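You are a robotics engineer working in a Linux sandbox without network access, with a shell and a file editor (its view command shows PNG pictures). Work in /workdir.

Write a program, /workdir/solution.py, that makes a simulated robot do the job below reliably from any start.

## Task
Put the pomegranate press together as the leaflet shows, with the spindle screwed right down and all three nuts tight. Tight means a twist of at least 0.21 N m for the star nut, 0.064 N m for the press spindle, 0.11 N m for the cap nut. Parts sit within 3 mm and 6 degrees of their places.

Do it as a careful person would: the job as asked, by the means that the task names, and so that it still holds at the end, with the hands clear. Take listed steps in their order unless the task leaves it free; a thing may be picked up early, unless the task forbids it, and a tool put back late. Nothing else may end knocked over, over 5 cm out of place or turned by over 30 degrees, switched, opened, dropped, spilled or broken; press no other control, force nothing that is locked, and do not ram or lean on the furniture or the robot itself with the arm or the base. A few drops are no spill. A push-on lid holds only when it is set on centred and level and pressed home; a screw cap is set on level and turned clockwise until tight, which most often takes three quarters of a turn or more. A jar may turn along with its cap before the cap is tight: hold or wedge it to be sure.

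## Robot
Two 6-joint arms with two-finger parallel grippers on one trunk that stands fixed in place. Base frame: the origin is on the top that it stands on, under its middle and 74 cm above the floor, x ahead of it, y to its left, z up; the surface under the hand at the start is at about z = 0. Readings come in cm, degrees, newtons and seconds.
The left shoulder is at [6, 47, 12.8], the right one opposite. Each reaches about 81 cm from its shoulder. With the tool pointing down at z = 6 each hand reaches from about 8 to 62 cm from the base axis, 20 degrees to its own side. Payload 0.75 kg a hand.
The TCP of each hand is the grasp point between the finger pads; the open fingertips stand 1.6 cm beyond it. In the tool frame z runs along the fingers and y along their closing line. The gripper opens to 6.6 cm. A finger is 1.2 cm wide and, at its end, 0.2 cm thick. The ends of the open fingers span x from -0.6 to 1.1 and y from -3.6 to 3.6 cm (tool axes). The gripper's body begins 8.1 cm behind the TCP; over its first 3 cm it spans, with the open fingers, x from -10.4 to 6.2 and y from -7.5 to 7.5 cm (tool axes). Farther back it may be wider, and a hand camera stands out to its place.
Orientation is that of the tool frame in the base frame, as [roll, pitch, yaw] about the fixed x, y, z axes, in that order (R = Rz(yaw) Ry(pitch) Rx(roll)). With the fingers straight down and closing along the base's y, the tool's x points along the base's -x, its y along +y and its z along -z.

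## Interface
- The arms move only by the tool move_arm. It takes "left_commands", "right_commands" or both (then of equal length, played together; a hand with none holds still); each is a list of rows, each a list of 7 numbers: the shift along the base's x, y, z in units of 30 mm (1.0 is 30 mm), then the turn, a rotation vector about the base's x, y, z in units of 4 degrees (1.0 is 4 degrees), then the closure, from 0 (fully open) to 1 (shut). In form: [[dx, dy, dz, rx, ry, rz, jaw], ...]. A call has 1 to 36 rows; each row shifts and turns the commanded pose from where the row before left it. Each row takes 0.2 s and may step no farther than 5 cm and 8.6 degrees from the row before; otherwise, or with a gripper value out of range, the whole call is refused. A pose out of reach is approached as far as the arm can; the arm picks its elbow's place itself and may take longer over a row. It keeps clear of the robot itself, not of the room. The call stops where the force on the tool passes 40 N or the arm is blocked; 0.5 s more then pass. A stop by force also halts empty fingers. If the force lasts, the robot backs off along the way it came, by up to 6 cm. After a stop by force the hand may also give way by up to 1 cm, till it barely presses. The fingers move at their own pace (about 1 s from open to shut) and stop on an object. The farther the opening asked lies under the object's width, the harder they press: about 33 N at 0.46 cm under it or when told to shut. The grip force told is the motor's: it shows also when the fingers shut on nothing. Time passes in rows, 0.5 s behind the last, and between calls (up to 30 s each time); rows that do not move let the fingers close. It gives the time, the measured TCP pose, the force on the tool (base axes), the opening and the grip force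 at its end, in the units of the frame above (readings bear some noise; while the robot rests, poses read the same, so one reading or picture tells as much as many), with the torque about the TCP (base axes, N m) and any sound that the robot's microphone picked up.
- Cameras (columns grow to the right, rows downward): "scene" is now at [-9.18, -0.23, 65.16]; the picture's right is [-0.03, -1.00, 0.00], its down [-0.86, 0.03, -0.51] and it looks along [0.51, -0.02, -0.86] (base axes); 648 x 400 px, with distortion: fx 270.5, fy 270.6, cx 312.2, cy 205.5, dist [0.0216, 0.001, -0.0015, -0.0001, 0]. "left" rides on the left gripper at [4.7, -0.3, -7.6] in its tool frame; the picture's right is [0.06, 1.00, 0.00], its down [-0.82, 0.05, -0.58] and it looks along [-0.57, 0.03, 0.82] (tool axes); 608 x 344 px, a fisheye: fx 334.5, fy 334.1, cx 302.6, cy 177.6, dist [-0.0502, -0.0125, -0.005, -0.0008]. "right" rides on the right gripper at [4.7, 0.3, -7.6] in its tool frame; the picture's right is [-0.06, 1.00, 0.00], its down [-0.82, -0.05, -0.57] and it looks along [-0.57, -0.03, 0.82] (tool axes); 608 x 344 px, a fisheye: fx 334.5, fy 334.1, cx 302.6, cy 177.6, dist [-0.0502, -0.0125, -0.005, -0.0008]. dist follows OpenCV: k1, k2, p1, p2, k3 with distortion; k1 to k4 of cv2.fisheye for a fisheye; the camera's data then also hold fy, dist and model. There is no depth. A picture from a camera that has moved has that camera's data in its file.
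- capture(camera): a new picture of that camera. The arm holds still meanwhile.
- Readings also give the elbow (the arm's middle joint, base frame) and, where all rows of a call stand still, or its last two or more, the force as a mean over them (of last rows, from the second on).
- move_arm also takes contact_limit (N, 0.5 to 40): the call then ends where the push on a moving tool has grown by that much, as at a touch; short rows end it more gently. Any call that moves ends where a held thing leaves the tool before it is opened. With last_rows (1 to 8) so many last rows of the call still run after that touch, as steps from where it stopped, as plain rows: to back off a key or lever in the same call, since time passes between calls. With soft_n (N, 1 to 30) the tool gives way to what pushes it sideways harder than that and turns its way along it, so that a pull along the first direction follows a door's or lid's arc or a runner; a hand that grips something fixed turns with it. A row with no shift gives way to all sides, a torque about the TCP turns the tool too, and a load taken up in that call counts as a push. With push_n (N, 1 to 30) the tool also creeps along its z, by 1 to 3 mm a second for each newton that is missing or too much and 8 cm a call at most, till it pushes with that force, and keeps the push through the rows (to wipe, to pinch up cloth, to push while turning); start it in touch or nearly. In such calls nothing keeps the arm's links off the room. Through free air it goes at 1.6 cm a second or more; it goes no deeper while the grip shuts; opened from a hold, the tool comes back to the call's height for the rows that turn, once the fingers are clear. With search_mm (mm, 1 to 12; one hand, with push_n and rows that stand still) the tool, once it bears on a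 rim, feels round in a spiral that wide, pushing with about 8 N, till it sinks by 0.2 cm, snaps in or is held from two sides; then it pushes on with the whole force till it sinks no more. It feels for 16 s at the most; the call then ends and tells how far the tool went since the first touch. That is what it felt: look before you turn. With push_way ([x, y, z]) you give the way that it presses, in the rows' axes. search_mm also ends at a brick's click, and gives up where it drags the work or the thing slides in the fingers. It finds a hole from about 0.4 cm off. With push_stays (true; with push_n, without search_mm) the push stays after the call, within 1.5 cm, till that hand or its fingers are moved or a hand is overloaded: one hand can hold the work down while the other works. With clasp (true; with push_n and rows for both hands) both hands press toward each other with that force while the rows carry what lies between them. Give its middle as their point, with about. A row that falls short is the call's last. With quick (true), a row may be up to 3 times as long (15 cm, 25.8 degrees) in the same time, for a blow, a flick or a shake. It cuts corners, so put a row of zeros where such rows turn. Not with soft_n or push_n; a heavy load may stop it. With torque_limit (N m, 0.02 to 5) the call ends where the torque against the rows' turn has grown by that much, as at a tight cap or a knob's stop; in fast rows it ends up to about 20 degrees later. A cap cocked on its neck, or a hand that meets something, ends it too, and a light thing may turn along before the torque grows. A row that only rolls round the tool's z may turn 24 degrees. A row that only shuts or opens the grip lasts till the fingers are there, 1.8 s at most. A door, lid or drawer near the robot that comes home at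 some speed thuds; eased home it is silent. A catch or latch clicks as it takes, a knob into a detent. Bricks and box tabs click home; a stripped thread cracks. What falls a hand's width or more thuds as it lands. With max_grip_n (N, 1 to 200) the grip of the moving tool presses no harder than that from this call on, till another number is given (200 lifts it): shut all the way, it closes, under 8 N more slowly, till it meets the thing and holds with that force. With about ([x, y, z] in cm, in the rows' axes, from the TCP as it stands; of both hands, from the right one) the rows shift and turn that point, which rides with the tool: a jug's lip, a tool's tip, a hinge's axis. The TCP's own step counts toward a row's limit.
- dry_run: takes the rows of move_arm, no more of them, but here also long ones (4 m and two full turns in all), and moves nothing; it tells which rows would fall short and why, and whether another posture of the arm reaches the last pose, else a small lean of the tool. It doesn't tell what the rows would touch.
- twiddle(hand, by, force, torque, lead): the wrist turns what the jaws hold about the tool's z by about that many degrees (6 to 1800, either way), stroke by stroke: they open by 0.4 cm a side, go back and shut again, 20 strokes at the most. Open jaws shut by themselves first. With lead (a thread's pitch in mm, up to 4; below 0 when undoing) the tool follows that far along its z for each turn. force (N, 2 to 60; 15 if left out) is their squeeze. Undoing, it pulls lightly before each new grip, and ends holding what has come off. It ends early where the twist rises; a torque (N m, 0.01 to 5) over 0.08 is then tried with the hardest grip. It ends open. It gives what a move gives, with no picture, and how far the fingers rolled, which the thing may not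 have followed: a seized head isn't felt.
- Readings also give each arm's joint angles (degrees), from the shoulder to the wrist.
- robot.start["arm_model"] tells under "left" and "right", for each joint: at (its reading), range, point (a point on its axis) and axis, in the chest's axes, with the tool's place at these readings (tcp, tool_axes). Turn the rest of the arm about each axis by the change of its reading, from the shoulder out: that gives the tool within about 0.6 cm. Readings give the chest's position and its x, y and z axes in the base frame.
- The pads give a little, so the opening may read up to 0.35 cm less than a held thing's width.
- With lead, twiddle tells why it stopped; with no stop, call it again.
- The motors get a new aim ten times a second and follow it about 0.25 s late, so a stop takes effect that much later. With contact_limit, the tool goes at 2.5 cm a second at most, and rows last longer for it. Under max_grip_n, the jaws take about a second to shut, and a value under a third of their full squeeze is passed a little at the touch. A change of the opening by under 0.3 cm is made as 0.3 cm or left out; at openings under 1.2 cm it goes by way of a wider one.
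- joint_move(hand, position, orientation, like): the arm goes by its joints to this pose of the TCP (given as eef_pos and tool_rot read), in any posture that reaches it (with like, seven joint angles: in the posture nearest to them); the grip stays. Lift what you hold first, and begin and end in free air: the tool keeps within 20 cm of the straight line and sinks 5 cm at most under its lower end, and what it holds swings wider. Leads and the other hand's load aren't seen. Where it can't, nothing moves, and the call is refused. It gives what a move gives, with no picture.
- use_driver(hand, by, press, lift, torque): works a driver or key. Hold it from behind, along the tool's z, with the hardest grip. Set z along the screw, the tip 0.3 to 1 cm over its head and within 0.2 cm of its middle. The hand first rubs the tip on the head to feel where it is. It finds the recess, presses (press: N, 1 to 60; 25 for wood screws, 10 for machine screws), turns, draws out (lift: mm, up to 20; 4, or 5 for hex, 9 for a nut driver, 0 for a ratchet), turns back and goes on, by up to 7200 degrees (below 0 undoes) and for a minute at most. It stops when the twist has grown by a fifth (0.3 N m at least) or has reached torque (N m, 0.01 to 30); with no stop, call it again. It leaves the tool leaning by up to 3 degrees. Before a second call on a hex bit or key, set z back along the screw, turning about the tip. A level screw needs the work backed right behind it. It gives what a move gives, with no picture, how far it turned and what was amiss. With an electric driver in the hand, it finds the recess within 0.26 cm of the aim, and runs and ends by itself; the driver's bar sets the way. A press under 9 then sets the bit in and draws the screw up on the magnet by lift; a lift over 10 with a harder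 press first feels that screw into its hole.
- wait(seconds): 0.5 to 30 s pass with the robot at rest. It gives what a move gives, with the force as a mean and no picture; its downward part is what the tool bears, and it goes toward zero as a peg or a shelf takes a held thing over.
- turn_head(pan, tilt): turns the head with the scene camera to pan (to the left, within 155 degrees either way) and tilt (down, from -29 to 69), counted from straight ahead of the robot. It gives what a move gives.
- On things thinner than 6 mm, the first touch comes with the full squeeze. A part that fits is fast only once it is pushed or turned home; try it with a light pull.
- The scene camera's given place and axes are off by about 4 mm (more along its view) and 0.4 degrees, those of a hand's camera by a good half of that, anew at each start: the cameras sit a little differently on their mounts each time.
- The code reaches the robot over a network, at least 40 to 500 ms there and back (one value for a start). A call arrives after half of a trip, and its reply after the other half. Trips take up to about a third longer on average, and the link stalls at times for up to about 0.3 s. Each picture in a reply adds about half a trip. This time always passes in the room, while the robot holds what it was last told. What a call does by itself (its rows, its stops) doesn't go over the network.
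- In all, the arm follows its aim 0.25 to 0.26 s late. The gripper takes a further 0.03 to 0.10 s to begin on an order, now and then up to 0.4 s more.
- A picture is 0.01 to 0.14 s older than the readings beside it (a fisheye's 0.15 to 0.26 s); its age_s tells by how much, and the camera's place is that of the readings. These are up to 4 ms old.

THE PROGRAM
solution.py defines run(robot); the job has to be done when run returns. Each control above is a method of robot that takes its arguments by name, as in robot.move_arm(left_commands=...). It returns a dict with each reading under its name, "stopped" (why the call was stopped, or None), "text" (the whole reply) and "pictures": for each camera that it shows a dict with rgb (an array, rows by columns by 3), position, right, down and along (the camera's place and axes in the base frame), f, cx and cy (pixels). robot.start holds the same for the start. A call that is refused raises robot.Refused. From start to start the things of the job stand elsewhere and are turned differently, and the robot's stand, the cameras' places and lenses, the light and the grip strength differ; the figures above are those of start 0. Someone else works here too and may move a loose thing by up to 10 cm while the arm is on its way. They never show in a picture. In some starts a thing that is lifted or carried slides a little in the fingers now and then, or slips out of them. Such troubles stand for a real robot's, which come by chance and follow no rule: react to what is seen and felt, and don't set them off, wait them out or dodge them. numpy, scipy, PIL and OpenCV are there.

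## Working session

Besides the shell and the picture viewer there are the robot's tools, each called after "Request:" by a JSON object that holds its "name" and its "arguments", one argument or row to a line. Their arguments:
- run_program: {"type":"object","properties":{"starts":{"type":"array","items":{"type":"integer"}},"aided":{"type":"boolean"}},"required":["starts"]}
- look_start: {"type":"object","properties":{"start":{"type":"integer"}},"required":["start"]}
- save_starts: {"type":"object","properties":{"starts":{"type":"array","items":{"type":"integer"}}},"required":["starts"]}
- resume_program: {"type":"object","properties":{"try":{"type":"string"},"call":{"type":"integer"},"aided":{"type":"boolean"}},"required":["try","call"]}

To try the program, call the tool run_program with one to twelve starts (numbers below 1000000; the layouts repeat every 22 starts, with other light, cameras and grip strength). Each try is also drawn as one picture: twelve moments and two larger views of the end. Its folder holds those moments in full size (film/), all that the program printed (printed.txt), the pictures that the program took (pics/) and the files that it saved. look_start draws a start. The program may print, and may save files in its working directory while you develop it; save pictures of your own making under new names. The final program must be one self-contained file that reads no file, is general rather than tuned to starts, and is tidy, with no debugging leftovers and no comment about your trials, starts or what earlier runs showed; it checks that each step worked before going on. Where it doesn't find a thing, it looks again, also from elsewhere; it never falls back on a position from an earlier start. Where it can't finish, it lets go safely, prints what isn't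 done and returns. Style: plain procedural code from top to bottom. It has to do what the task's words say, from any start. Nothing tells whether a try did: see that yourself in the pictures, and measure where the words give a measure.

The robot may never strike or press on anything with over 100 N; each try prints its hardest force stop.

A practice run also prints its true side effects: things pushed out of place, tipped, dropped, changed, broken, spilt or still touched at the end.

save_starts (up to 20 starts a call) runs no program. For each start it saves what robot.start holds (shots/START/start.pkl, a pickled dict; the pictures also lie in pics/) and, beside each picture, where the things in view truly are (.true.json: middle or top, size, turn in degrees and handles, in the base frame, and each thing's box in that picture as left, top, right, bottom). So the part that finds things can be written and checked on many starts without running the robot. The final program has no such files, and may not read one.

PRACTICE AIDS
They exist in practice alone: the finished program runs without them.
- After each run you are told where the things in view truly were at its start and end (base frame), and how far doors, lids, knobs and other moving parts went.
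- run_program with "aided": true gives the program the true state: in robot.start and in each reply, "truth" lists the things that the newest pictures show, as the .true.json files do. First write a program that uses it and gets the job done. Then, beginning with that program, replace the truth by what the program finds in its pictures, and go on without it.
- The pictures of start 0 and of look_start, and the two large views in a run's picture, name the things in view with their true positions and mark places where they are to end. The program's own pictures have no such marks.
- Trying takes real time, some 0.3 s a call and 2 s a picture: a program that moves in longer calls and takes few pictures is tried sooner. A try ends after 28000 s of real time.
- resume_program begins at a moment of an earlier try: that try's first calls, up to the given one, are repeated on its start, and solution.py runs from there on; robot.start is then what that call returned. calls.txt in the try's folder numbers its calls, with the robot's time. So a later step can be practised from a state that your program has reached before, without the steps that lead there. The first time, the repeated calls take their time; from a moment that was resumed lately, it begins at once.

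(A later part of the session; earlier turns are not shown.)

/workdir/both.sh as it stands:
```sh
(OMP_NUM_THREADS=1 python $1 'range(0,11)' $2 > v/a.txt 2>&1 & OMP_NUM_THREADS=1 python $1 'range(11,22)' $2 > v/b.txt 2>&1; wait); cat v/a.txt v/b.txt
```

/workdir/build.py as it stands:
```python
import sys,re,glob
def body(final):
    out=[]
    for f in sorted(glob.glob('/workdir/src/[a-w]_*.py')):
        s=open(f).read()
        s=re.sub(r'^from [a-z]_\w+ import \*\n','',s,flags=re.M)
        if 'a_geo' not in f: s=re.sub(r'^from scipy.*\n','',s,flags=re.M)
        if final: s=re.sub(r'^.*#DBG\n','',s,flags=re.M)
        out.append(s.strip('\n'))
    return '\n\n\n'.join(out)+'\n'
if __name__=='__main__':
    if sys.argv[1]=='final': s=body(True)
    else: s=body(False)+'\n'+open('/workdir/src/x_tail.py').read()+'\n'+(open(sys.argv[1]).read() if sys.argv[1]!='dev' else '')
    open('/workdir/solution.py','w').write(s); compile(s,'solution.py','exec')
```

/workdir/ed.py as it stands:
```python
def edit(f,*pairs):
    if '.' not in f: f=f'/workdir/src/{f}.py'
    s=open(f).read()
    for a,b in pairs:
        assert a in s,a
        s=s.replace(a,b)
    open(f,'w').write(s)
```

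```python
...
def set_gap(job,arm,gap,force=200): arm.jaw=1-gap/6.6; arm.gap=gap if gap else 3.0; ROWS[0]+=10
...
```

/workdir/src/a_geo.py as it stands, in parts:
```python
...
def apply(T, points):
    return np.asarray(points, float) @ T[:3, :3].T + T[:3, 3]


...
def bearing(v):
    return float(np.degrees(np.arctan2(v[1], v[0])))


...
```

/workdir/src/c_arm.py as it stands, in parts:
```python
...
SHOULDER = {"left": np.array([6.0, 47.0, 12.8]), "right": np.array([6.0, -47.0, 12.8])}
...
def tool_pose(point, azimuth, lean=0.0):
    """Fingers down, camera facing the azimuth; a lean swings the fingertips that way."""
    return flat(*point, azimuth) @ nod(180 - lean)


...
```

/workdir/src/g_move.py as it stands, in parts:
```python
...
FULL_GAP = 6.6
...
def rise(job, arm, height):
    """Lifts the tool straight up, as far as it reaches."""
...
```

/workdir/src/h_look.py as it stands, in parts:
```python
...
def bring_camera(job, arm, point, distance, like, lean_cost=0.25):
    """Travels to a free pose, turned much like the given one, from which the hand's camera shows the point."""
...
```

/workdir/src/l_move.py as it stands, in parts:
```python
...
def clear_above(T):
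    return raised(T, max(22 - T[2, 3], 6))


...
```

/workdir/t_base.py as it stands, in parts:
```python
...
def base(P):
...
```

```bash
cd /workdir && ls runs/072_start1006/fits; cat src/k_put.py; grep -n "def follow_base" -A28 src/*.py; grep -n "def measure_base" -A25 src/*.py
```

```text
001.jpg
002.jpg
003.jpg
004.jpg
005.jpg
006.jpg
007.jpg
008.jpg
009.jpg
from j_take import *
# ---------------------------------------------------------------- putting parts on

GOOD_MATCH, POOR_MATCH = 0.3, 0.15
WITH_PLAY = ("cup", "catcher", "disc", "basket", "plunger")
HIDES_BASE = ("pan", "bar", "spindle")
HELD_TURNS = {"pan": (0, -3.5, 3.5), "basket": (0, -3.5, 3.5), "grip": (0, -7, 7, 15), "spindle": (0, -22, 22, 45)}
EASILY_TIPPED = ("pan", "plunger", "washer", "star", "spindle")
WIDER_SWINGS = (0.22, 0.33, 0.45)
AIMS = [(0, 0, 0), (0, 0, 0)] + [(*xy, 0.8 * (-1) ** k) for k, xy in enumerate(circle(0.19, 6)[[0, 3, 2, 5, 4, 1]])]


def measure_held(arm, view, touched=False, solids=()):
    """Fits the held part to a picture. It may sit as before, or have drooped, slid or swung between the pads."""
    thing, hold, solids = arm.load, arm.load.parent, list(solids)
    start, found, thin, flips = hold.T, [], thing.spec.width < 1, touched and thing.kind == "washer"
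    spread = np.array((0.15, 0.12, 0.2, 2, 3, 5) if thin else (0.12, 0.08, 0.2, 1, 3 if flips else 0.7, 20))
    turns, top = HELD_TURNS.get(thing.kind, (0,)), apply(thing.T, thing.shape.corners)[:, 2].max()

    def weigh(weight, T, turns):
        for turn, (reaches, leeway) in itertools.product(turns, (((2, 2), 0.15), ((6, 3, 2), 0.5))):
            hold.prior, hold.T, hold.sigma = T @ spin(turn), T @ spin(turn), spread * leeway
            fit([(view, [thing], solids)], reaches)
            match = agreement(view, [thing], solids)
            found.append((match * weight * np.exp(-norm(as_six(inv(T) @ hold.T) / spread) ** 2 / 16), match, hold.T))

    droops = np.array([2.5, 5] * thin) * -np.sign(thing.T[1, 3])
    nods = range(-60, 61, 10) if flips else (4, -4, 9, -9, 15, -15) * (thin or touched)
    guesses = [(1, start)] + [(0.95, start @ pose(R=rot((droop, 0, 0)))) for droop in droops]
    guesses += [(0.8, start @ pose(UP * slid)) for slid in (-0.3, -0.6, -0.9, 0.3, 0.6, 0.9)]
    guesses += [(0.7 if flips else 0.75, start @ nod(swing)) for swing in nods]
    guesses += [(0.7, start @ pose(-UP * slid)) for slid in np.arange(1.2, min(top + 1.1, 2.5), 0.3)]
    for weight, T in guesses:
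        weigh(weight, T, turns)
        if best_of(found)[1] > 0.85 * max(thing.held_match, GOOD_MATCH) and not flips:
            break
    for swing in (0, -12, 12, -25, 25):
        if best_of(found)[1] < 0.24:
            hold.prior, hold.T, hold.sigma = start @ nod(swing), start @ nod(swing), np.array((0.4, 0.1, 0.4, 3, 3, 8))
            match = search(view, hold, [thing], solids, 1.0, turns)
            found.append((match * (0.5 if swing else 0.65), match, hold.T))
    worth, match, T = best_of(found)
    for turn in (-9, -6, -3, 3, 6, 9) * (thing.kind == "pan"):
        weigh(0.96 * worth / max(match, 0.01), T @ thing.T @ spin(turn) @ inv(thing.T), (0,))
    _, match, hold.T = best_of(found)
    hold.sigma = np.zeros(6)
    draw(view, [thing], solids, f'{thing.name} {match:.2f}')  #DBG
    print('   held', round(match, 2), len(found), as_six(inv(start) @ hold.T))  #DBG
    return match


def aim_view(view, thing):
    """For a part with one guide, the edges near that guide count most."""
    one_guide = thing is not None and not is_keyed(thing)
    view.focus = apply(thing.holder.T, (*thing.seat[:2], thing.spec.entry)) if one_guide else None


def play_of(part):
    """By how much a part may be off its place on the base."""
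    sideways = 0.12 if part.kind in WITH_PLAY else 0.05
    return sideways, sideways, 0.05, 0, 0, 0.5 * is_keyed(part)


def measure_base(job, arm, view, radius):
    """Fits the base, with the parts on it, to a picture. Where it fits badly, it may have been pushed aside."""
    base, found = job.things["base"], []
    start = flat(*base.T[:2, 3], 0, yaw_of(base.T))
    if radius < 0.3:
        tries = [(radius, (0,), 0.5, 1)]
    else:
        tries = [(radius, range(-6, 7, 3), 3, 1), (3.0, range(-18, 19, 3), 6, 0.85)]
    aim_view(view, arm.load)
    for reach, turns, turn, weight in tries:
        parts = [frame(part.T, play_of(part), base, part.shape) for part in with_parts(job, base)[1:]]
        base.prior = base.T = start
        base.sigma = np.array([reach, reach, 0.12, 0.25, 0.25, turn])
        match = search(view, base, [base] + parts, [arm.load] if arm.load else [], reach, turns)
        found.append((match * weight * (weight == 1 or match > GOOD_MATCH), match, base.T))
        if match > GOOD_MATCH or tilt_of(world(view.camera)) < 125:
            break
    _, match, base.T = best_of(found)
    base.sigma, view.focus = np.zeros(6), None
    return match


def lined_up(arm, aim=(0, 0, 0)):
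    """The tool's pose that has the held part on its seat, with the least turn from how it is now."""
    thing = arm.load
    return thing.holder.T @ flat(*np.add(thing.seat, (*aim[:2], 0)), turn_on_seat(thing) + aim[2]) @ inv(in_hand(arm))


def height_over(arm, T):
    """How far the held part is above the place that it has with the tool at T."""
    return -miss(arm, T, in_hand(arm)[:3, 3])[2]


def wiggle(job, arm, start, end, radius, twist=0.0):
    """Goes from one pose to another close by while the wrist swings the held part round in a rosette."""
    point, t = in_hand(arm)[:3, 3], np.linspace(0, 1, 64 if radius > 0.2 else 18 if arm.load.kind == "pan" else 32)
    swing, angle = radius * np.sin(np.pi * t) ** 0.7, 0.74 * np.arange(len(t))
    offsets = np.c_[swing * np.cos(angle), swing * np.sin(angle), twist * np.sin(4 * np.pi * t)]
    J = np.array([-miss(arm, hand_pose(arm), point, arm.q + 0.1 * np.eye(6)[j])[[0, 1, 5]] for j in (3, 4, 5)]).T / 0.1
    path = arm.q + np.linspace(fine_step(arm, start, point), fine_step(arm, end, point), len(t))
    path[:, 3:] += np.clip(np.linalg.solve(J, offsets.T).T, -20, 20)
    follow(job, arm, list(path), free=False)


def lower(job, arm, T, height, swings, enough=0.0):
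    """Lowers the held part to a height over its place, swinging it where it catches. False if it stays caught.

    After a swing, the height called enough will do as well."""
    for radius in swings:
        if radius:
            twist = 7 * radius * (arm.load.kind in ("pan", "bar", "grip"))
            wiggle(job, arm, raised(T, height_over(arm, T) - 0.05), raised(T, height), radius, twist)
        else:
            slide(job, arm, raised(T, height), 0.4, free=False)
        print('   down', round(height, 2), radius, round(height_over(arm, T), 2), miss(arm, T, in_hand(arm)[:3, 3])[:2], job.reply[arm.side + '_force'])  #DBG
        if height_over(arm, T) < max(enough * (radius > 0), max(height, -0.05) + (0.33 if 0 < radius < 0.2 else 0.45)):
            return True
    return False


def carry_over(job, arm, wrist=None):
    """Brings the held part over its seat, if asked with the wrist's roll near some angle."""
    thing = arm.load
    choices = [(score - (0 if wrist is None else abs(motor_angles(arm, T)[5] - wrist) / 60), T)
               for score, T in seat_choices(job, arm, thing, inv(in_hand(arm))) if score > -0.2]
    room = surroundings(job, arm)
    for _, T in sorted(choices, key=lambda choice: -choice[0])[:6]:
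        if plan(arm, room, raised(T, thing.hover), 0.9):
            return travel(job, arm, raised(T, thing.hover))
    raise Trouble(f"the {thing.name} can't be brought to its place")


def look_past_load(job, arm, view):
    """A picture from a little aside, where more of the base and its parts show beside the held part."""
    here, room = hand_pose(arm), surroundings(job, arm)
    bodies = [job.things["bar"]] * 3 * job.things["bar"].done + with_parts(job, arm.load.holder)
    bodies = [body for body in bodies if body.kind not in WITH_PLAY]
    choices = []
    for shift in lattice((-12, 12), (-12, 12), (-6 * arm.load.lying, 0), 3):
        if ease(arm, room, [shifted(here, shift)]) > 1.8:
            moved = [frame(shifted(world(body), -shift), shape=body.shape) for body in bodies]
            shown = sum(len(visible_edges(view, body, [arm.load]).index) for body in moved)
            choices.append((np.log(shown + 20) - 0.025 * norm(shift), shifted(here, shift)))
    if choices:
        approach(job, arm, best_of(choices)[1])
    return hand_view(job, arm)


def line_up(job, arm, aim, touched):
    """Brings the held part just over its guide, off by the aim (x, y, turn). Gives the tool's pose at the seat."""
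    thing = arm.load
    view = hand_view(job, arm)
    if measure_held(arm, view, touched) < POOR_MATCH or tilt_of(world(thing)) > 28:
        raise Trouble(f"the {thing.name} does not sit in the fingers as it should")
    base = 0 if thing.kind in HIDES_BASE else measure_base(job, arm, view, 0.8)
    if height_over(arm, lined_up(arm)) < thing.depth + 0.5:
        rise(job, arm, thing.hover - height_over(arm, lined_up(arm)))
    for _ in range(2):
        if base < 0.2:
            view = look_past_load(job, arm, view)
            base = measure_base(job, arm, view, 0.8)
    print('  line up', round(base, 2), as_six(thing.parent.T))  #DBG
    if base < 0.2:
        raise Trouble(f"the place of the {thing.name} is not seen as it should be")
    if norm(miss(arm, lined_up(arm))[:2]) > 1:
        approach(job, arm, raised(lined_up(arm), thing.hover))
    slide(job, arm, raised(lined_up(arm), thing.depth + 0.6), 0.5)
    view = hand_view(job, arm)
    thing.held_match = measure_held(arm, view)
    if not is_keyed(thing):
        measure_base(job, arm, view, 0.25)
    debug_truth(job, arm)  #DBG
    T = lined_up(arm, aim)
    settle(job, arm, raised(T, thing.depth + 0.3), in_hand(arm)[:3, 3])
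    return T


def stages(thing, down_to):
    """Heights over the seat by which the part is lowered, each with the swing that eases it past an edge there."""
    last, steps = down_to - (0.12 if thing.kind in WITH_PLAY else 0.3), [(thing.depth - 0.7, 0.13)]
    if thing.spec.entry == ROD_TOP:
        steps += [(THREAD_END + 0.3 - thing.seat[2], 0), (THREAD_END - 0.6 - thing.seat[2], 0.16)]
    steps += [(height, 0) for height in np.arange(steps[-1][0] - 1.6, last + 0.5, -1.6)]
    steps = [step for step in steps if step[0] > last + 0.05]
    return steps + [(last, 0 if steps else 0.13)]


def is_threaded(job, arm):
    """A part that has missed its guide tips or slides between the pads instead of going down."""
    thing = arm.load
    match = measure_held(arm, hand_view(job, arm), True, with_parts(job, thing.holder))
    T = inv(thing.holder.T) @ world(thing)
    ends = apply(T, [(x * is_keyed(thing), 0, 0) for x in RODS])[:, 2]
    print('   threaded', round(match, 2), ends - thing.spec.entry, round(tilt_of(T), 1), truly(job, thing))  #DBG
    sunk = thing.spec.entry - ends.max() > (0.45 if thing.kind == "washer" else 0.25)
    level = tilt_of(T) < (5 if is_keyed(thing) else 25 if thing.kind == "washer" else 9)
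    return sunk and level and match > 0.4 * thing.held_match and arm.gap > 0.8 * arm.load_gap - 0.08


def go_down(job, arm, T, down_to):
    """Lowers the part from just over its guide. False if it has missed the guide or stays caught."""
    thing = arm.load
    for count, (height, swing) in enumerate(stages(thing, down_to)):
        if count:
            wider = WIDER_SWINGS[:1] if thing.kind == "washer" else WIDER_SWINGS
        else:
            wider = () if thing.kind in EASILY_TIPPED else WIDER_SWINGS[:2]
        if not lower(job, arm, T, height, (swing, *wider), down_to + min((thing.depth - down_to) / 2, 0.8)):
            return False
        if count < 2 and thing.kind in HIDES_BASE + ("washer", "star") and not is_threaded(job, arm):
            return False
    return True


def enter(job, arm, down_to):
    """Threads the held part onto its guide and lowers it to this height over its seat. Gives the seated pose."""
    thing = arm.load
    for attempt, aim in enumerate(AIMS):
        T = line_up(job, arm, aim, attempt > 0)
        if go_down(job, arm, T, down_to):
            return T
        rise(job, arm, thing.hover - height_over(arm, T))
    raise Trouble(f"the {thing.name} does not go into its place")


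def centre_on_seat(job, arm, T):
    """Holds a part that has play on its seat just over the middle of that play."""
    point = in_hand(arm)[:3, 3]
    slide(job, arm, raised(T, min(height_over(arm, T), 0.3) + 0.2))
    view = hand_view(job, arm)
    measure_held(arm, view, solids=with_parts(job, arm.load.holder))
    measure_base(job, arm, view, 0.25)
    debug_truth(job, arm)  #DBG
    goal = shifted(T, (apply(lined_up(arm), point) - apply(T, point)) * (1, 1, 0))
    settle(job, arm, raised(goal, height_over(arm, T)), point, 0.04)
    print('   centred', miss(arm, goal, point), (goal - T)[:2, 3])  #DBG


def twist_of(job, arm):
    """The torque against turning clockwise."""
    return -float(np.dot(job.reply[arm.side + "_ft_torque"], hand_pose(arm)[:3, 2]))


def find_square(job, arm):
    """Lowers the grip onto the spindle's square and turns it there till it drops over it."""
    T = enter(job, arm, 1.5)
    slide(job, arm, raised(T, 0.6), 0.4, free=False)
    top = max(height_over(arm, T), 1.15)
    for _ in range(27):
        if height_over(arm, T) < top - 0.3 or twist_of(job, arm) > 0.16:
            break
        before, T = T, T @ in_hand(arm) @ spin(-7) @ inv(in_hand(arm))
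        wiggle(job, arm, raised(before, top - 0.6), raised(T, top - 0.7), 0.11)
        print('   keying', round(top, 2), round(height_over(arm, T), 2), round(miss(arm, T)[5], 1), round(twist_of(job, arm), 2))  #DBG
    if not lower(job, arm, lined_up(arm) @ spin(-1), -0.3, (0, *WIDER_SWINGS)):
        raise Trouble("the grip does not go over the square")
    return T


def let_go(job, arm, thing):
    set_gap(job, arm, min(thing.spec.opening, thing.spec.width + 1.4))
    rise(job, arm, 3)


def plunger_offset(job, arm, plunger):
    """How far the plunger's top face is off the press's axis, as seen from above. Zero where that is not clear."""
    base, top = plunger.holder, apply(world(plunger), PLUNGER_TOP.corners.mean(0))
    bring_camera(job, arm, top, 15, tool_pose(top, bearing(top - SHOULDER[arm.side]), -30))
    view, face = hand_view(job, arm), frame(pose(plunger.seat), (0.25, 0.25, 0.02, 0, 0, 0), base, PLUNGER_TOP)
    clear = measure_base(job, arm, view, 0.4) > GOOD_MATCH and search(view, face, [face], [], 0.45) > 0.2
    print('  plunger off', clear, face.T[:2, 3], round(tilt_of(world(view.camera))), truly(job, plunger))  #DBG
    return base.T[:3, :2] @ face.T[:2, 3] * clear


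def centre_plunger(job, arm, plunger, T, point):
    """The plunger has the basket's play as well as its own. If need be, the tool takes it again at T and shifts it."""
    T = raised(T, plunger.seat[2] + plunger.spec.grips[0][2] - apply(T, plunger.spec.pinch)[2])
    for _ in range(3):
        offset = plunger_offset(job, arm, plunger)
        if not 0.13 < norm(offset) < 0.5:
            break
        approach(job, arm, raised(T, 3))
        slide(job, arm, T, 0.5)
        settle(job, arm, T, plunger.spec.pinch, 0.04)
        close_on(job, arm, plunger, plunger.spec, plunger.spec.force)
        T = shifted(T, -offset)
        settle(job, arm, raised(T, 0.15), point, 0.04)
        let_go(job, arm, plunger)


def put_on(job, arm):
    """Puts the held part on the base and lets go of it."""
    thing = arm.load
    if thing.kind == "grip":
        carry_over(job, arm, wrist=-60)
        T = find_square(job, arm)
    else:
        carry_over(job, arm)
        T = enter(job, arm, thing.spec.slack)
    if thing.kind in WITH_PLAY:
        centre_on_seat(job, arm, T)
    else:
        relax(job, arm)
    T, point, arm.load = hand_pose(arm), in_hand(arm)[:3, 3], None
    put_on_seat(thing)
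    let_go(job, arm, thing)
    if thing.kind == "plunger":
        centre_plunger(job, arm, thing, T, point)


def shows_plunger(view, plunger, others):
    """The plunger's edges are faint, but its black is easily told from the white disc under it."""
    points = apply(world(plunger), np.c_[np.r_[circle(0.5, 8), circle(1.8, 16)], [5.8] * 8 + [0.45] * 16])
    pixels = pixels_of(view, points)
    pixels = pixels[shows(view, pixels) & unhidden(view, points, others + [plunger])]
    return len(pixels) > 3 and np.median(sample(tints(view), pixels)[:, 0]) < -0.7


def measure_seated(job, arm, thing):
    """Fits the base and a part on it to a new picture. Gives the part's match and its pose on the base."""
    view, found = hand_view(job, arm), []
    thing.parent = None
    if measure_base(job, arm, view, 0.4) > POOR_MATCH:
        for height in (0, 0.6, 1.2):
            body = frame(raised(flat(*thing.seat, yaw_of(thing.T)), height), parent=thing.holder, shape=thing.shape)
            body.name = thing.name  #DBG
            body.sigma = np.array([0.1, 0.1, 0.4, 1, 1, 0 if thing.kind in ROUND else 10])
            others = [other for other in with_parts(job, thing.holder) if other is not thing]
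            match = search(view, body, [body], others, 0.4, ANY_TURN.get(thing.kind, (0,)))
            if thing.kind == "plunger":
                match += 0.1 if shows_plunger(view, body, others) else -0.1
            found.append((match * (1 if height <= thing.spec.slack else 0.8), body.T))
    thing.parent = thing.holder
    print('  seated', *[f'{m:.2f}@{T[2, 3] - thing.seat[2]:.2f}' for m, T in found], best_of(found + [(0, thing.T)])[1][:2, 3] - thing.seat[:2], truly(job, thing))  #DBG
    return best_of(found + [(0, thing.T)])


def check_seated(job, arm, thing):
    """Makes sure, if need be from several sides, that the part is on its seat. If not, it counts as loose again."""
    looks, turn = [], yaw_of(thing.T)
    for side in (None, 0, 70, -70):
        if side is not None:
            middle = middle_of(thing.shape, world(thing))
            bring_camera(job, arm, middle, 18, tool_pose(middle, bearing(middle - SHOULDER[arm.side]) + side))
        match, T = measure_seated(job, arm, thing)
        height = T[2, 3] - thing.seat[2]
        in_place = -0.6 < height < thing.spec.slack + 0.55 and tilt_of(T) < 4
        in_place &= norm(T[:2, 3] - thing.seat[:2]) < 0.45 and not (is_keyed(thing) and abs(wrap(yaw_of(T) - turn)) > 5)
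        looks.append((match, T))
        if in_place and match > 0.23:
            thing.T = flat(*thing.seat, turn if is_keyed(thing) else yaw_of(T))
            thing.T = raised(thing.T, max(height, 0) * (thing.kind in THREADS))
            return
    match, T = best_of(looks)
    thing.T, thing.parent, thing.seen = thing.holder.T @ T, None, match > 0.22
    thing.measured, thing.fallen, thing.done = thing.seen, may_lie_askew(thing) and not thing.seen, False
    raise Trouble(f"the {thing.name} is not on its seat")


# ---------------------------------------------------------------- screwing

STROKE = 150.0
THREADS = {"star": Record(tight=0.21, height=2.15), "spindle": Record(tight=0.064, height=6.15),
           "cap": Record(tight=0.11, height=2.15)}


def upright_over(arm, thing, xy):
    """The tool's pose for turning a screwed part whose axis is at xy on the base."""
    point = (*xy, thing.seat[2] + THREADS[thing.kind].height)
    poses = [thing.holder.T @ tool_pose(point, azimuth) for azimuth in (90, -90)]
    poses = [(-abs(q[5]), T) for T in poses for q in [motor_angles(arm, T)] if within_limits(q)]
    if not poses:
        raise Trouble(f"the {thing.name} is out of reach")
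    return best_of(poses)[1]


def straddle(job, arm, thing):
    """Puts the open fingers round a screwed part, on its axis. Gives its height over its seat and the tool's pose."""
    set_gap(job, arm, thing.spec.width + 1.5)
    approach(job, arm, raised(upright_over(arm, thing, thing.seat[:2]), 3.5))
    if not arm.aim_known:
        regain_aim(job, arm)
    heights = []
    for height in (1.0, 0.0):
        match, T = measure_seated(job, arm, thing)
        trusted = match > 0.2 and norm(T[:2, 3] - thing.seat[:2]) < 0.35
        goal = raised(upright_over(arm, thing, T[:2, 3] if trusted else thing.seat[:2]), height)
        slide(job, arm, goal, 0.5)
        settle(job, arm, goal, (0, 0, 0.7), 0.05 + 0.1 * height)
        heights += [T[2, 3] - thing.seat[2]] * bool(trusted)
    relax(job, arm)
    return min(heights, default=0.0), goal


def run_down(job, arm, thing, goal):
    """Turns the part in long strokes till it meets its seat. The light grip slips there before the base can turn."""
    spec = thing.spec
    for _ in range(11):
        roll(job, arm, -STROKE - arm.q[5])
        drift = miss(arm, goal)[:3]
        if norm(drift) > 0.3:
            settle(job, arm, shifted(hand_pose(arm), drift), tolerance=0.08)
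            relax(job, arm)
            print('   drift', drift, miss(arm, goal)[:3])  #DBG
        close_on(job, arm, thing, spec, 15 / spec.width)
        free = roll(job, arm, STROKE - arm.q[5], torque_limit=0.06)
        print('   stroke', round(arm.q[5]), arm.gap, round(twist_of(job, arm), 2), job.reply[arm.side + '_force'], job.reply[arm.side + '_finger_force'])  #DBG
        set_gap(job, arm, spec.width + 1.1)
        if not free:
            break


def tighten(job, arm, thing, wanted):
    """Turns on in small steps with a hard grip, bearing down so that the base stays put. Gives the twist reached."""
    close_on(job, arm, thing, thing.spec, 200)
    follow(job, arm, [motor_angles(arm, raised(hand_pose(arm), -0.5))], free=False)
    twists, reached = [0.0, 0.0], 0.0
    for step in range(16):
        roll(job, arm, 3)
        twists.append(twist_of(job, arm))
        reached = max(reached, np.mean(twists[-3:]))
        if reached >= wanted or (step > 8 and reached < 0.08):
            break
    print('   tighten', round(reached, 2), np.array(twists[2:]), arm.gap, job.reply[arm.side + '_force'], job.reply[arm.side + '_finger_force'])  #DBG
    relax(job, arm)
    set_gap(job, arm, thing.spec.width + 1.5)
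    return reached


def screw_down(job, arm, thing):
    """Screws a part that rests on its thread right down. The twist aimed at allows for the wrist's own friction."""
    tight, twist, snug = THREADS[thing.kind].tight, 0.0, False
    for _ in range(10):
        height, goal = straddle(job, arm, thing)
        snug = snug and height < 0.4
        if snug:
            twist = tighten(job, arm, thing, tight + 0.1)
        else:
            run_down(job, arm, thing, goal)
        rise(job, arm, 3.5)
        snug = not snug or twist > 0.1
        if twist > tight + 0.075:
            thing.T = flat(*thing.seat, yaw_of(thing.T))
            measure_seated(job, arm, thing)  #DBG
            return
    raise Trouble(f"the {thing.name} does not get tight")
src/i_find.py:403:def follow_base(job, view, radius, turns):
src/i_find.py-404-    """Finds the base, with the parts on it, near its last place. Gives the match."""
src/i_find.py-405-    base = job.things["base"]
src/i_find.py-406-    base.prior, base.sigma = base.T, np.array([radius, radius, 0.1, 0.3, 0.3, 10])
src/i_find.py-407-    match = search(view, base, with_parts(job, base), [], radius, turns)
src/i_find.py-408-    base.T, base.sigma = flat(*base.T[:2, 3], 0, yaw_of(base.T)), np.zeros(6)
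src/i_find.py-409-    return match
src/i_find.py-410-
src/i_find.py-411-
src/i_find.py-412-def survey(job, view):
src/i_find.py-413-    """Finds what is on the table in a picture of the head's camera."""
src/i_find.py-414-    solids, job.edge = [], table_edge(view)
src/i_find.py-415-    job.wall = wall_foot(view, job.edge) - 1
src/i_find.py-416-    for kind in LARGE:
src/i_find.py-417-        thing = job.things[kind]
src/i_find.py-418-        if kind == "base" and thing.seen:
src/i_find.py-419-            follow_base(job, view, 11, range(-24, 25, 6))
src/i_find.py-420-        elif is_loose(thing) and not (kind == "leaflet" and thing.seen):
src/i_find.py-421-            for score, T in sightings(job, view, thing, solids, hidden_by(view, solids))[:1]:
src/i_find.py-422-                if score > LOOKS[kind].least:
src/i_find.py-423-                    note_place(thing, T)
src/i_find.py-424-        if is_loose(thing) and thing.seen:
src/i_find.py-425-            solids += with_parts(job, thing)
src/i_find.py-426-    stock_rack(job)
src/i_find.py-427-    assign(job, view, [thing for thing in job.things.values()
src/i_find.py-428-                       if is_loose(thing) and not thing.racked and thing.kind not in LARGE + ("spindle",)])
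src/i_find.py-429-    map_clutter(job, view)
src/i_find.py-430-
src/i_find.py-431-
src/k_put.py:64:def measure_base(job, arm, view, radius):
src/k_put.py-65-    """Fits the base, with the parts on it, to a picture. Where it fits badly, it may have been pushed aside."""
src/k_put.py-66-    base, found = job.things["base"], []
src/k_put.py-67-    start = flat(*base.T[:2, 3], 0, yaw_of(base.T))
src/k_put.py-68-    if radius < 0.3:
src/k_put.py-69-        tries = [(radius, (0,), 0.5, 1)]
src/k_put.py-70-    else:
src/k_put.py-71-        tries = [(radius, range(-6, 7, 3), 3, 1), (3.0, range(-18, 19, 3), 6, 0.85)]
src/k_put.py-72-    aim_view(view, arm.load)
src/k_put.py-73-    for reach, turns, turn, weight in tries:
src/k_put.py-74-        parts = [frame(part.T, play_of(part), base, part.shape) for part in with_parts(job, base)[1:]]
src/k_put.py-75-        base.prior = base.T = start
src/k_put.py-76-        base.sigma = np.array([reach, reach, 0.12, 0.25, 0.25, turn])
src/k_put.py-77-        match = search(view, base, [base] + parts, [arm.load] if arm.load else [], reach, turns)
src/k_put.py-78-        found.append((match * weight * (weight == 1 or match > GOOD_MATCH), match, base.T))
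src/k_put.py-79-        if match > GOOD_MATCH or tilt_of(world(view.camera)) < 125:
src/k_put.py-80-            break
src/k_put.py-81-    _, match, base.T = best_of(found)
src/k_put.py-82-    base.sigma, view.focus = np.zeros(6), None
src/k_put.py-83-    return match
src/k_put.py-84-
src/k_put.py-85-
src/k_put.py-86-def lined_up(arm, aim=(0, 0, 0)):
src/k_put.py-87-    """The tool's pose that has the held part on its seat, with the least turn from how it is now."""
src/k_put.py-88-    thing = arm.load
src/k_put.py-89-    return thing.holder.T @ flat(*np.add(thing.seat, (*aim[:2], 0)), turn_on_seat(thing) + aim[2]) @ inv(in_hand(arm))
```

```bash
cd /workdir && python - <<'E'
import cv2,numpy as np
ims=[cv2.imread(f'runs/072_start1006/fits/{k:03d}.jpg') for k in (1,2,6,7)]
ims=[cv2.resize(i,None,fx=.8,fy=.8) for i in ims]
cv2.imwrite('v/m.png',np.vstack([np.hstack(ims[:2]),np.hstack(ims[2:])]))
E
grep -h "dragged" runs/05[578]_start*/log.txt | cut -c1-160
```

```text
  dragged -6.8 [-2. -3.  0.] [  31.7    -7.21 -103.43] [  29.67  -10.04 -102.44] 0.51 [  29.68  -10.03 -102.48] -1.158759554000838
  dragged -6.8 [-3. -5.  0.] [ 35.64  -6.44 -92.67] [ 32.7 -11.2 -85.1] 0.45 [ 33.08 -11.3  -81.61] -1.6934908913049682
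  dragged -6.8 [-2. -3.  0.] [ 33.86  -6.99 -83.63] [ 32.06  -9.51 -74.83] 0.4 [ 32.26  -9.39 -71.59] -1.2693214330390603
  dragged 6.8 [-4. -6.  0.] [39.42 -6.3  -0.95] [ 36.86 -10.52 -25.04] 0.49 [ 37.12 -10.1  -29.19] -0.23229868001943998
  dragged -6.8 [-2.  0.  0.] [ 40.76 -16.21 -95.43] [ 39.71 -16.29 -89.17] 0.42 [ 39.71 -16.28 -89.18] -1.1290552183643996
  dragged -6.8 [-5. -3.  0.] [ 38.95  -8.43 -85.28] [ 35.65 -10.58 -65.8 ] 0.27 [ 35.71 -10.61 -65.89] -1.1024443485149078
  dragged -6.8 [-2. -1.  0.] [ 36.52  -9.93 -78.72] [ 35.09 -10.46 -69.59] 0.47 [ 35.03 -10.41 -69.5 ] -0.9465688958838356
  dragged 0 [-1. -2.  0.] [ 36.17  -9.92 -77.2 ] [ 35.43 -11.84 -77.2 ] 0.46 [ 35.48 -11.3  -78.71] -0.6347362538651211
  dragged -6.8 [-2. -5.  0.] [ 35.99  -6.69 -93.76] [ 33.67 -11.42 -92.03] 0.47 [ 33.92 -11.49 -88.44] -0.9069515218201687
  dragged -6.8 [-2. -3.  0.] [  31.56   -7.12 -103.21] [  29.5   -10.16 -102.84] 0.47 [  29.51  -10.03 -102.79] -1.2335231569367835
  dragged -6.8 [-2. -5.  0.] [ 35.94  -6.68 -93.48] [ 33.57 -11.39 -91.05] 0.43 [ 33.73 -11.41 -86.97] -1.0446542032576787
  dragged -6.8 [-2. -3.  0.] [ 34.02  -7.13 -84.16] [ 32.18  -9.59 -75.18] 0.42 [ 31.92  -9.74 -67.57] -2.0980095904128078
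  dragged 6.8 [-4. -7.  0.] [39.46 -6.1  -1.57] [ 36.81 -10.49 -27.03] 0.38 [ 36.85 -10.45 -26.92] -0.665606601722267
  dragged 6.8 [-2.  0.  0.] [ 37.2   -9.85 -31.  ] [ 36.49 -10.47 -36.04] 0.34 [ 36.69 -10.41 -37.13] -0.7436475887966765
```

View /workdir/v/m.png

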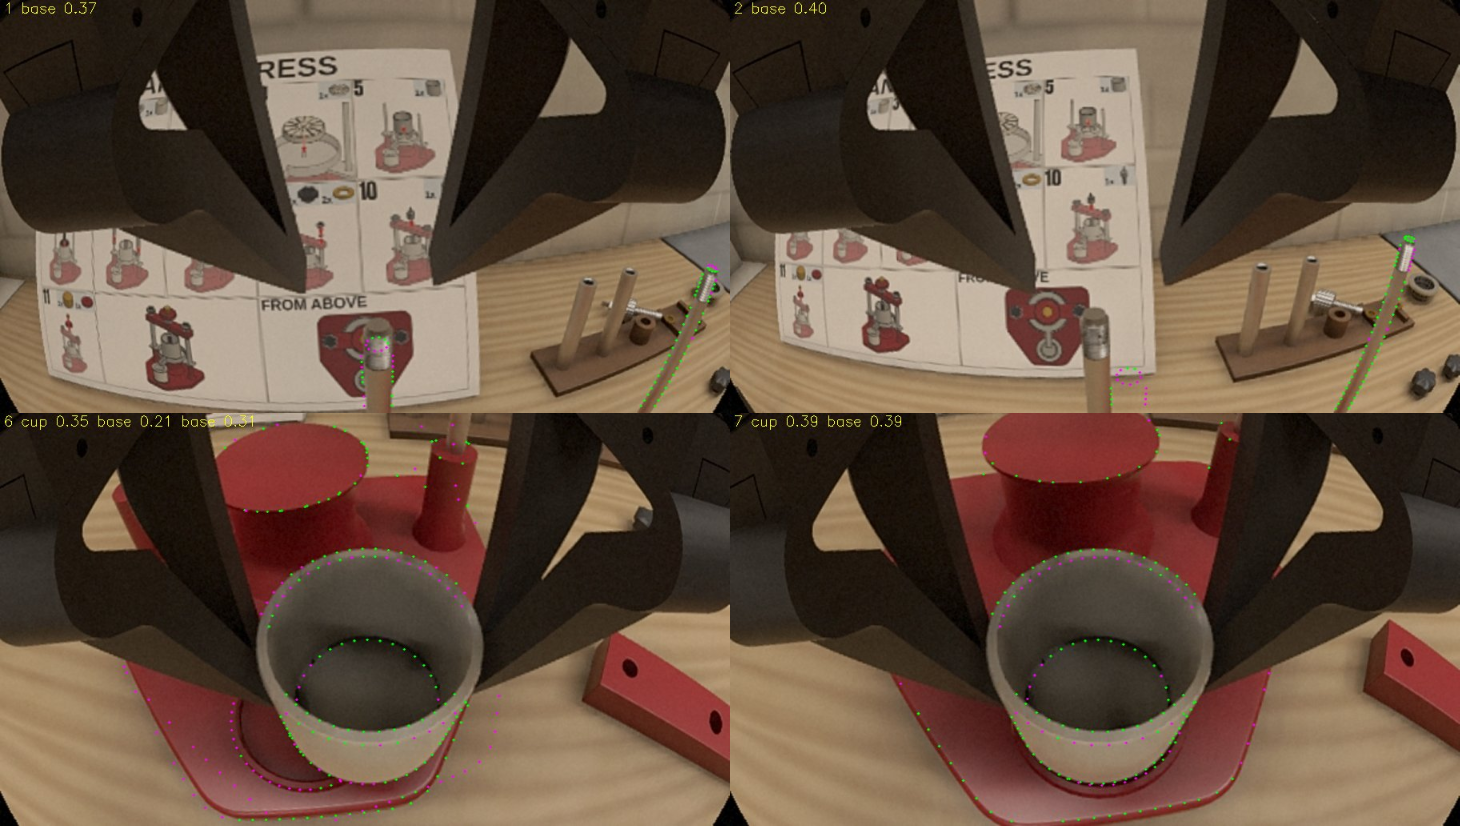

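```bash
cd /workdir && cat src/h_look.py
```

```text
from g_move import *
from scipy.optimize import least_squares
# ---------------------------------------------------------------- measuring with the hand cameras

FINGER_OUTLINE = np.array([(-3.3, 0.88, -7.2), (-0.1, 0, 1.66), (0.9, 0, 1.7), (0.85, 0.25, 1.62), (1.76, 2.15, -2.85),
                           (2.54, 2.0, -4.29), (2.54, 2.6, -4.29), (3.2, 3.0, -5.6), (2.0, 5.0, -8.1), (0, 3, -9.5)])
FINGER_EDGES = [((1.0, -0.009, 1.699), (-0.133, -0.02, 1.686), 6), ((-0.133, -0.02, 1.686), (-2.572, 0.661, -5), 24),
                ((0.881, 0.323, 1.5), (1.682, 2.027, -2.5), 20), ((2.559, 1.6, -4.332), (2.559, 2.2, -4.332), 4)]


def finger_shape(sign):
    shape = new_shape()
    for a, b, count in FINGER_EDGES:
        add_line(shape, np.multiply(a, (1, sign, 1)), np.multiply(b, (1, sign, 1)), count)
    return shape


def finger_mask(lens, mount, gap):
    mask = np.zeros(lens.size[::-1], np.uint8)
    outline = np.linspace(FINGER_OUTLINE, np.roll(FINGER_OUTLINE, -1, 0), 8, endpoint=False, axis=1).reshape(-1, 3)
    for sign in (-1, 1):
        pixels = project(lens, apply(inv(mount), (outline + (0, gap / 2, 0)) * (1, sign, 1)))
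        cv2.fillPoly(mask, [np.round(pixels * 8).astype(np.int32)], 1, shift=3)
    return cv2.dilate(mask, np.ones((5, 5), np.uint8)).astype(np.float32)


def hand_view(job, arm):
    picture = job.robot.capture(camera=arm.side)["pictures"][arm.side]
    view = make_view(picture, frame(hand_pose(arm) @ arm.mount), job.wood[arm.side])
    view.mask = finger_mask(view.lens, arm.mount, arm.gap)
    return view


def looking_at(arm, point, distance, azimuth, lean=0.0, bank=0.0):
    """The tool pose that shows the point between the fingers."""
    T = tool_pose((0, 0, 0), azimuth, lean) @ pose(R=rot((bank, 0, 0)))
    return shifted(T, point - apply(T @ arm.mount, (0, 0, distance)))


def bring_camera(job, arm, point, distance, like, lean_cost=0.25):
    """Travels to a free pose, turned much like the given one, from which the hand's camera shows the point."""
    room, across = surroundings(job, arm), unit(np.cross(point - SHOULDER[arm.side], UP))
    changes = itertools.product((0, -30, 30, -70, 70, -120, 120, 180), (0, 12, -12, 25, -25, 40), (0, 3, 7, 12))
    for turn, lean, farther in sorted(changes, key=lambda change: np.abs(change) @ (0.1, lean_cost, 0.7)):
        T = pose(R=rot(across * lean)) @ spin(turn) @ like
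        T = shifted(T, point - apply(T @ arm.mount, (0, -1.5, distance + farther)))
        looks_down = tilt_of(T @ arm.mount) > 115
        if looks_down and within_limits(motor_angles(arm, T), 2) and clearance(room, T, 2) > 2 and plan(arm, room, T):
            return travel(job, arm, T)
    raise Trouble("the camera can't be brought over a place")


def calibrate_mount(job, arm):
    """Finds where the camera really sits from the edges of the fingers at several openings."""
    camera = frame(arm.mount, (0.2, 0.2, 0.3, 0.17, 0.17, 0.17))
    sights = []
    for gap in (3.0, 4.8, FULL_GAP):
        set_gap(job, arm, gap)
        relax(job, arm)
        view = make_view(job.robot.capture(camera=arm.side)["pictures"][arm.side], camera)
        fingers = [frame(pose((0, sign * arm.gap / 2, 0)), shape=finger_shape(sign)) for sign in (-1, 1)]
        sights.append((view, fingers, []))
    fit(sights, (25, 14, 8, 4, 2))
    arm.mount = camera.T


def shift_scores(view, edges, reach):
    """For each shift of the edges in the picture, how well they then lie on edges that run the same way."""
    if not hasattr(view, "slopes"):
        clear = 1 if view.mask is None else 1 - view.mask[..., None]
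        soft = 10 * view.light ** (0.5 / GAMMA)
        view.slopes = [cv2.Sobel(soft, -1, dx, 1 - dx) / 8 * clear for dx in (1, 0)]
    gx, gy = (cv2.copyMakeBorder(g, *[reach] * 4, cv2.BORDER_CONSTANT) for g in view.slopes)
    some = slice(None, None, len(edges.pixels) // 130 + 1)
    scores = []
    for (x, y), (a, b) in zip(np.round(edges.pixels[some]).astype(int), edges.normals[some]):
        X, Y = (g[y:y + 2 * reach + 1, x:x + 2 * reach + 1] for g in (gx, gy))
        strength = np.maximum(norm(X * a + Y * b) - norm(X * b - Y * a), 0)
        scores.append(strength / (strength + 6))
    return blurred(np.mean(scores, 0), 1.2)


def search(view, body, bodies, solids, radius, turns=(0,)):
    """Moves the frame that carries the bodies to where their edges match best, and refines it. Gives the match."""
    start, camera = body.T, world(view.camera)
    guesses = []
    for turn in turns:
        body.T = start @ spin(turn)
        found = [visible_edges(view, other, bodies + solids) for other in bodies]
        edges = Record(pixels=np.vstack([e.pixels for e in found]), normals=np.vstack([e.normals for e in found]))
        if len(edges.pixels) < 10:
            continue
        middle = np.vstack([apply(world(e.body), e.points) for e in found]).mean(0)
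        reach = int(min(radius * view.lens.f[0] / norm(middle - camera[:3, 3]), 60)) + 2
        scores = shift_scores(view, edges, reach)
        rows, columns = np.nonzero(scores == cv2.dilate(scores, np.ones((5, 5))))
        for k in np.argsort(-scores[rows, columns])[:3]:
            pixel = pixels_of(view, middle) + (columns[k] - reach, rows[k] - reach)
            ray, sight = camera[:3, :3] @ pixel_rays(view.lens, pixel)[0], middle - camera[:3, 3]
            shift = ray * (sight[2] / ray[2] if unit(sight)[2] < -0.5 else norm(sight)) - sight
            above = np.eye(4) if body.parent is None else world(body.parent)
            guesses.append((scores[rows[k], columns[k]], inv(above) @ shifted(world(body), shift)))
    guesses.sort(key=lambda guess: -guess[0])
    best = 0.0, start, None
    for score, T in guesses[:4]:
        if score > 0.7 * guesses[0][0]:
            body.T = T
            fit([(view, bodies, solids)], (6, 3, 2))
            best = max(best, (agreement(view, bodies, solids), body.T, body.covariance), key=lambda found: found[0])
    _, body.T, body.covariance = best
    return best[0]


def best_of(choices):
    return max(choices, key=lambda choice: choice[0], default=(-9, None))


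def solve_errors(arm, mark, first, sightings):
    """Finds joint offsets and gains, and a place of the mark, that explain the sightings. Gives their misfits."""

    def misfits(x):
        arm.errors, mark.T = x[:12], first @ flat(x[12], x[13], 0, x[14])
        return np.array([weight @ as_six(inv(true_pose(arm, q) @ seen) @ mark.T) for q, seen, weight in sightings])

    spread = np.r_[2.5, 0.7, 0.7, 2.5, 2.5, 4, np.full(6, 0.8), 0.8, 0.8, 3]
    x = least_squares(lambda x: np.r_[misfits(x).ravel(), x / spread], np.zeros(15), loss="soft_l1", f_scale=1.5).x
    return norm(misfits(x))


def calibrate_arm(job, arm, mark, count):
    """Looks at a thing from well spread postures to learn how the tool's true pose differs from the read one."""
    set_gap(job, arm, FULL_GAP)
    room = surroundings(job, arm)
    large = mark.kind == "base"
    centre = apply(mark.T, (0, -2, 4) if large else (0, 0, 1))
    toward = bearing(centre - SHOULDER[arm.side])
    looks = itertools.product((26, 32) if large else (21, 26), range(-120, 121, 30), (-10, 10, 30, 45), (-12, 12))
    poses = [looking_at(arm, centre, distance, toward + azimuth, lean, bank) for distance, azimuth, lean, bank in looks]
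    poses = [(motor_angles(arm, T), T) for T in poses]
    poses = [(q, T) for q, T in poses if within_limits(q, 4) and abs(q[3]) < 50 and clearance(room, T, 3) > 4]
    sightings, visited, first = [], [arm.q], mark.T
    for _ in range(2 * count):
        if not poses or len(sightings) >= count:
            break
        spread = [min(norm((q - v) * (2, 2, 1, 2, 1, 0.5)) for v in visited) for q, _ in poses]
        q, T = poses.pop(int(np.argmax(spread)))
        try:
            travel(job, arm, T)
        except Trouble:
            continue
        visited.append(q)
        view = hand_view(job, arm)
        mark.T = flat(*mark.T[:2, 3], 0, yaw_of(mark.T))
        seen = frame(mark.T, (2, 2, 1, 3, 3, 6), shape=mark.shape)
        carried = [frame(thing.T, parent=seen, shape=thing.shape) for thing in with_parts(job, mark)[1:]]
        early = len(sightings) < 2
        if search(view, seen, [seen] + carried, [], 4.5 if early else 2, range(-12, 13, 4) if early else (-2, 2)) > 0.3:
            doubt = 2 * seen.covariance + np.diag(np.square([0.1, 0.1, 0.1, 0.25, 0.25, 0.35]))
            sightings.append((arm.q, inv(arm.hand.T) @ seen.T, np.linalg.cholesky(np.linalg.inv(doubt)).T))
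            misfits = solve_errors(arm, mark, first, sightings)
    if len(sightings) < 3 or np.median(misfits) > 5:
        raise Trouble(f"the {mark.kind} was not seen well enough to calibrate the {arm.side} arm")
    arm.calibrated = True
    print('  calibrated', arm.side, misfits, arm.errors)  #DBG
```

```bash
cd /workdir && PYTHONPATH=/workdir python - <<'E'
from ed import edit
edit('l_move',
('''        rise(job, arm, (clear_above(T) - T)[2, 3])
''','''        rise(job, arm, (clear_above(T) - T)[2, 3])
        set_gap(job, arm, FULL_GAP)
        middle = apply(base.T, (0, -2, 4))
        bring_camera(job, arm, middle, 27, tool_pose(middle, bearing(middle - SHOULDER[arm.side])))
'''))
E
time sh both.sh ghost.py; python build.py dev
```

```text
0 23 1398 ['pan -9 l1.58(0.2 ', 'plunger -9 l2.0(1.6 ', 'spindle -9 r2.09(1.1 ', 'grip -9 r1.52(5.6 ']
1 29 1342 ['pan -0.58 l1.74(0.2 ', 'disc -9 l2.41(5.4 ', 'washer 1 0.27 r0.27(1.6 ']
2 15 1256 ['grip -9 r1.43(5.6 ']
3 14 1234 ['plunger -9 l2.0(1.6 ']
4 15 1231 ['pan -9 l1.64(0.2 ']
5 29 1319 ['pan -0.6 l1.65(0.2 ', 'spindle 0.09 r2.04(1.1 ', 'grip -9 r1.74(5.6 ']
6 14 1271 ['pan -9 l1.68(0.2 ']
7 15 1312 ["DRAG cup [' -6.8 [-2.  0.  0.']-1.6", 'disc -9 l2.41(5.4 ', 'grip -9 r1.4(5.6 ']
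8 16 1357 ['disc -9 l2.41(5.4 ', 'basket -9 l3.0(0.2 ', 'plunger -9 l2.0(1.6 ']
9 18 1287 ['pan -9 l1.67(0.2 ', 'spindle -9 r2.23(1.1 ']
10 17 1318 ['pan -9 l1.69(0.2 ', 'disc -9 l2.41(5.4 ']
11 18 1283 ['pan -9 l1.69(0.2 ', 'grip -9 r1.43(5.6 ']
12 23 1393 ["DRAG cup [' -6.8 [-6. -3.  0.']-1.5", 'pan -9 l1.64(0.2 ', 'spindle -9 r2.1(1.1 ', 'grip -9 r1.43(5.6 ']
13 28 1465 ["DRAG cup [' -6.8 [-2. -2.  0.']-1.6", 'pan -9 l1.74(0.2 ', 'disc -9 l2.41(5.4 ', 'plunger -9 l2.0(1.6 ', 'spindle -9 r2.19(2.6 ']
14 29 1341 ['pan -0.79 l1.69(0.2 ', 'spindle 0.14 r2.29(1.1 ', 'grip -9 r1.63(5.6 ']
15 22 1452 ["DRAG cup [' -6.8 [-3. -3.  0.']-1.6", 'pan -9 l1.66(0.2 ', 'disc -9 l2.41(5.4 ', 'plunger -9 l2.0(1.6 ', 'cap -9 r1.43(2.2 ']
16 33 1456 ["DRAG cup [' -6.8 [-3. -5.  0.']-1.5", 'pan -9 l1.7(0.2 ', 'disc -9 l2.41(5.4 ', 'plunger -9 l2.0(1.6 ', 'spindle -9 r0.36(1.1 ']
17 16 1318 ['pan -0.58 l1.69(0.2 ', 'disc -9 l2.41(5.4 ']
18 18 1389 ["DRAG cup [' -6.8 [-1. -4.  0.']-1.5", 'pan -9 l1.69(0.2 ', 'disc -9 l2.41(5.4 ', 'grip -9 r1.42(5.6 ']
19 15 1319 ['pan -9 l1.68(0.2 ', 'disc -9 l2.41(5.4 ']
20 22 1429 ["DRAG cup [' 6.8 [-4. -8.  0.']-0.4", 'pan -9 l1.66(0.2 ', 'disc -9 l2.41(5.4 ', 'spindle -9 r2.29(2.6 ']
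21 15 1289 ['disc -9 l2.41(5.4 ', 'cap -9 r1.12(2.2 ']
real	4m1.955s
user	7m20.320s
sys	0m1.265s
```

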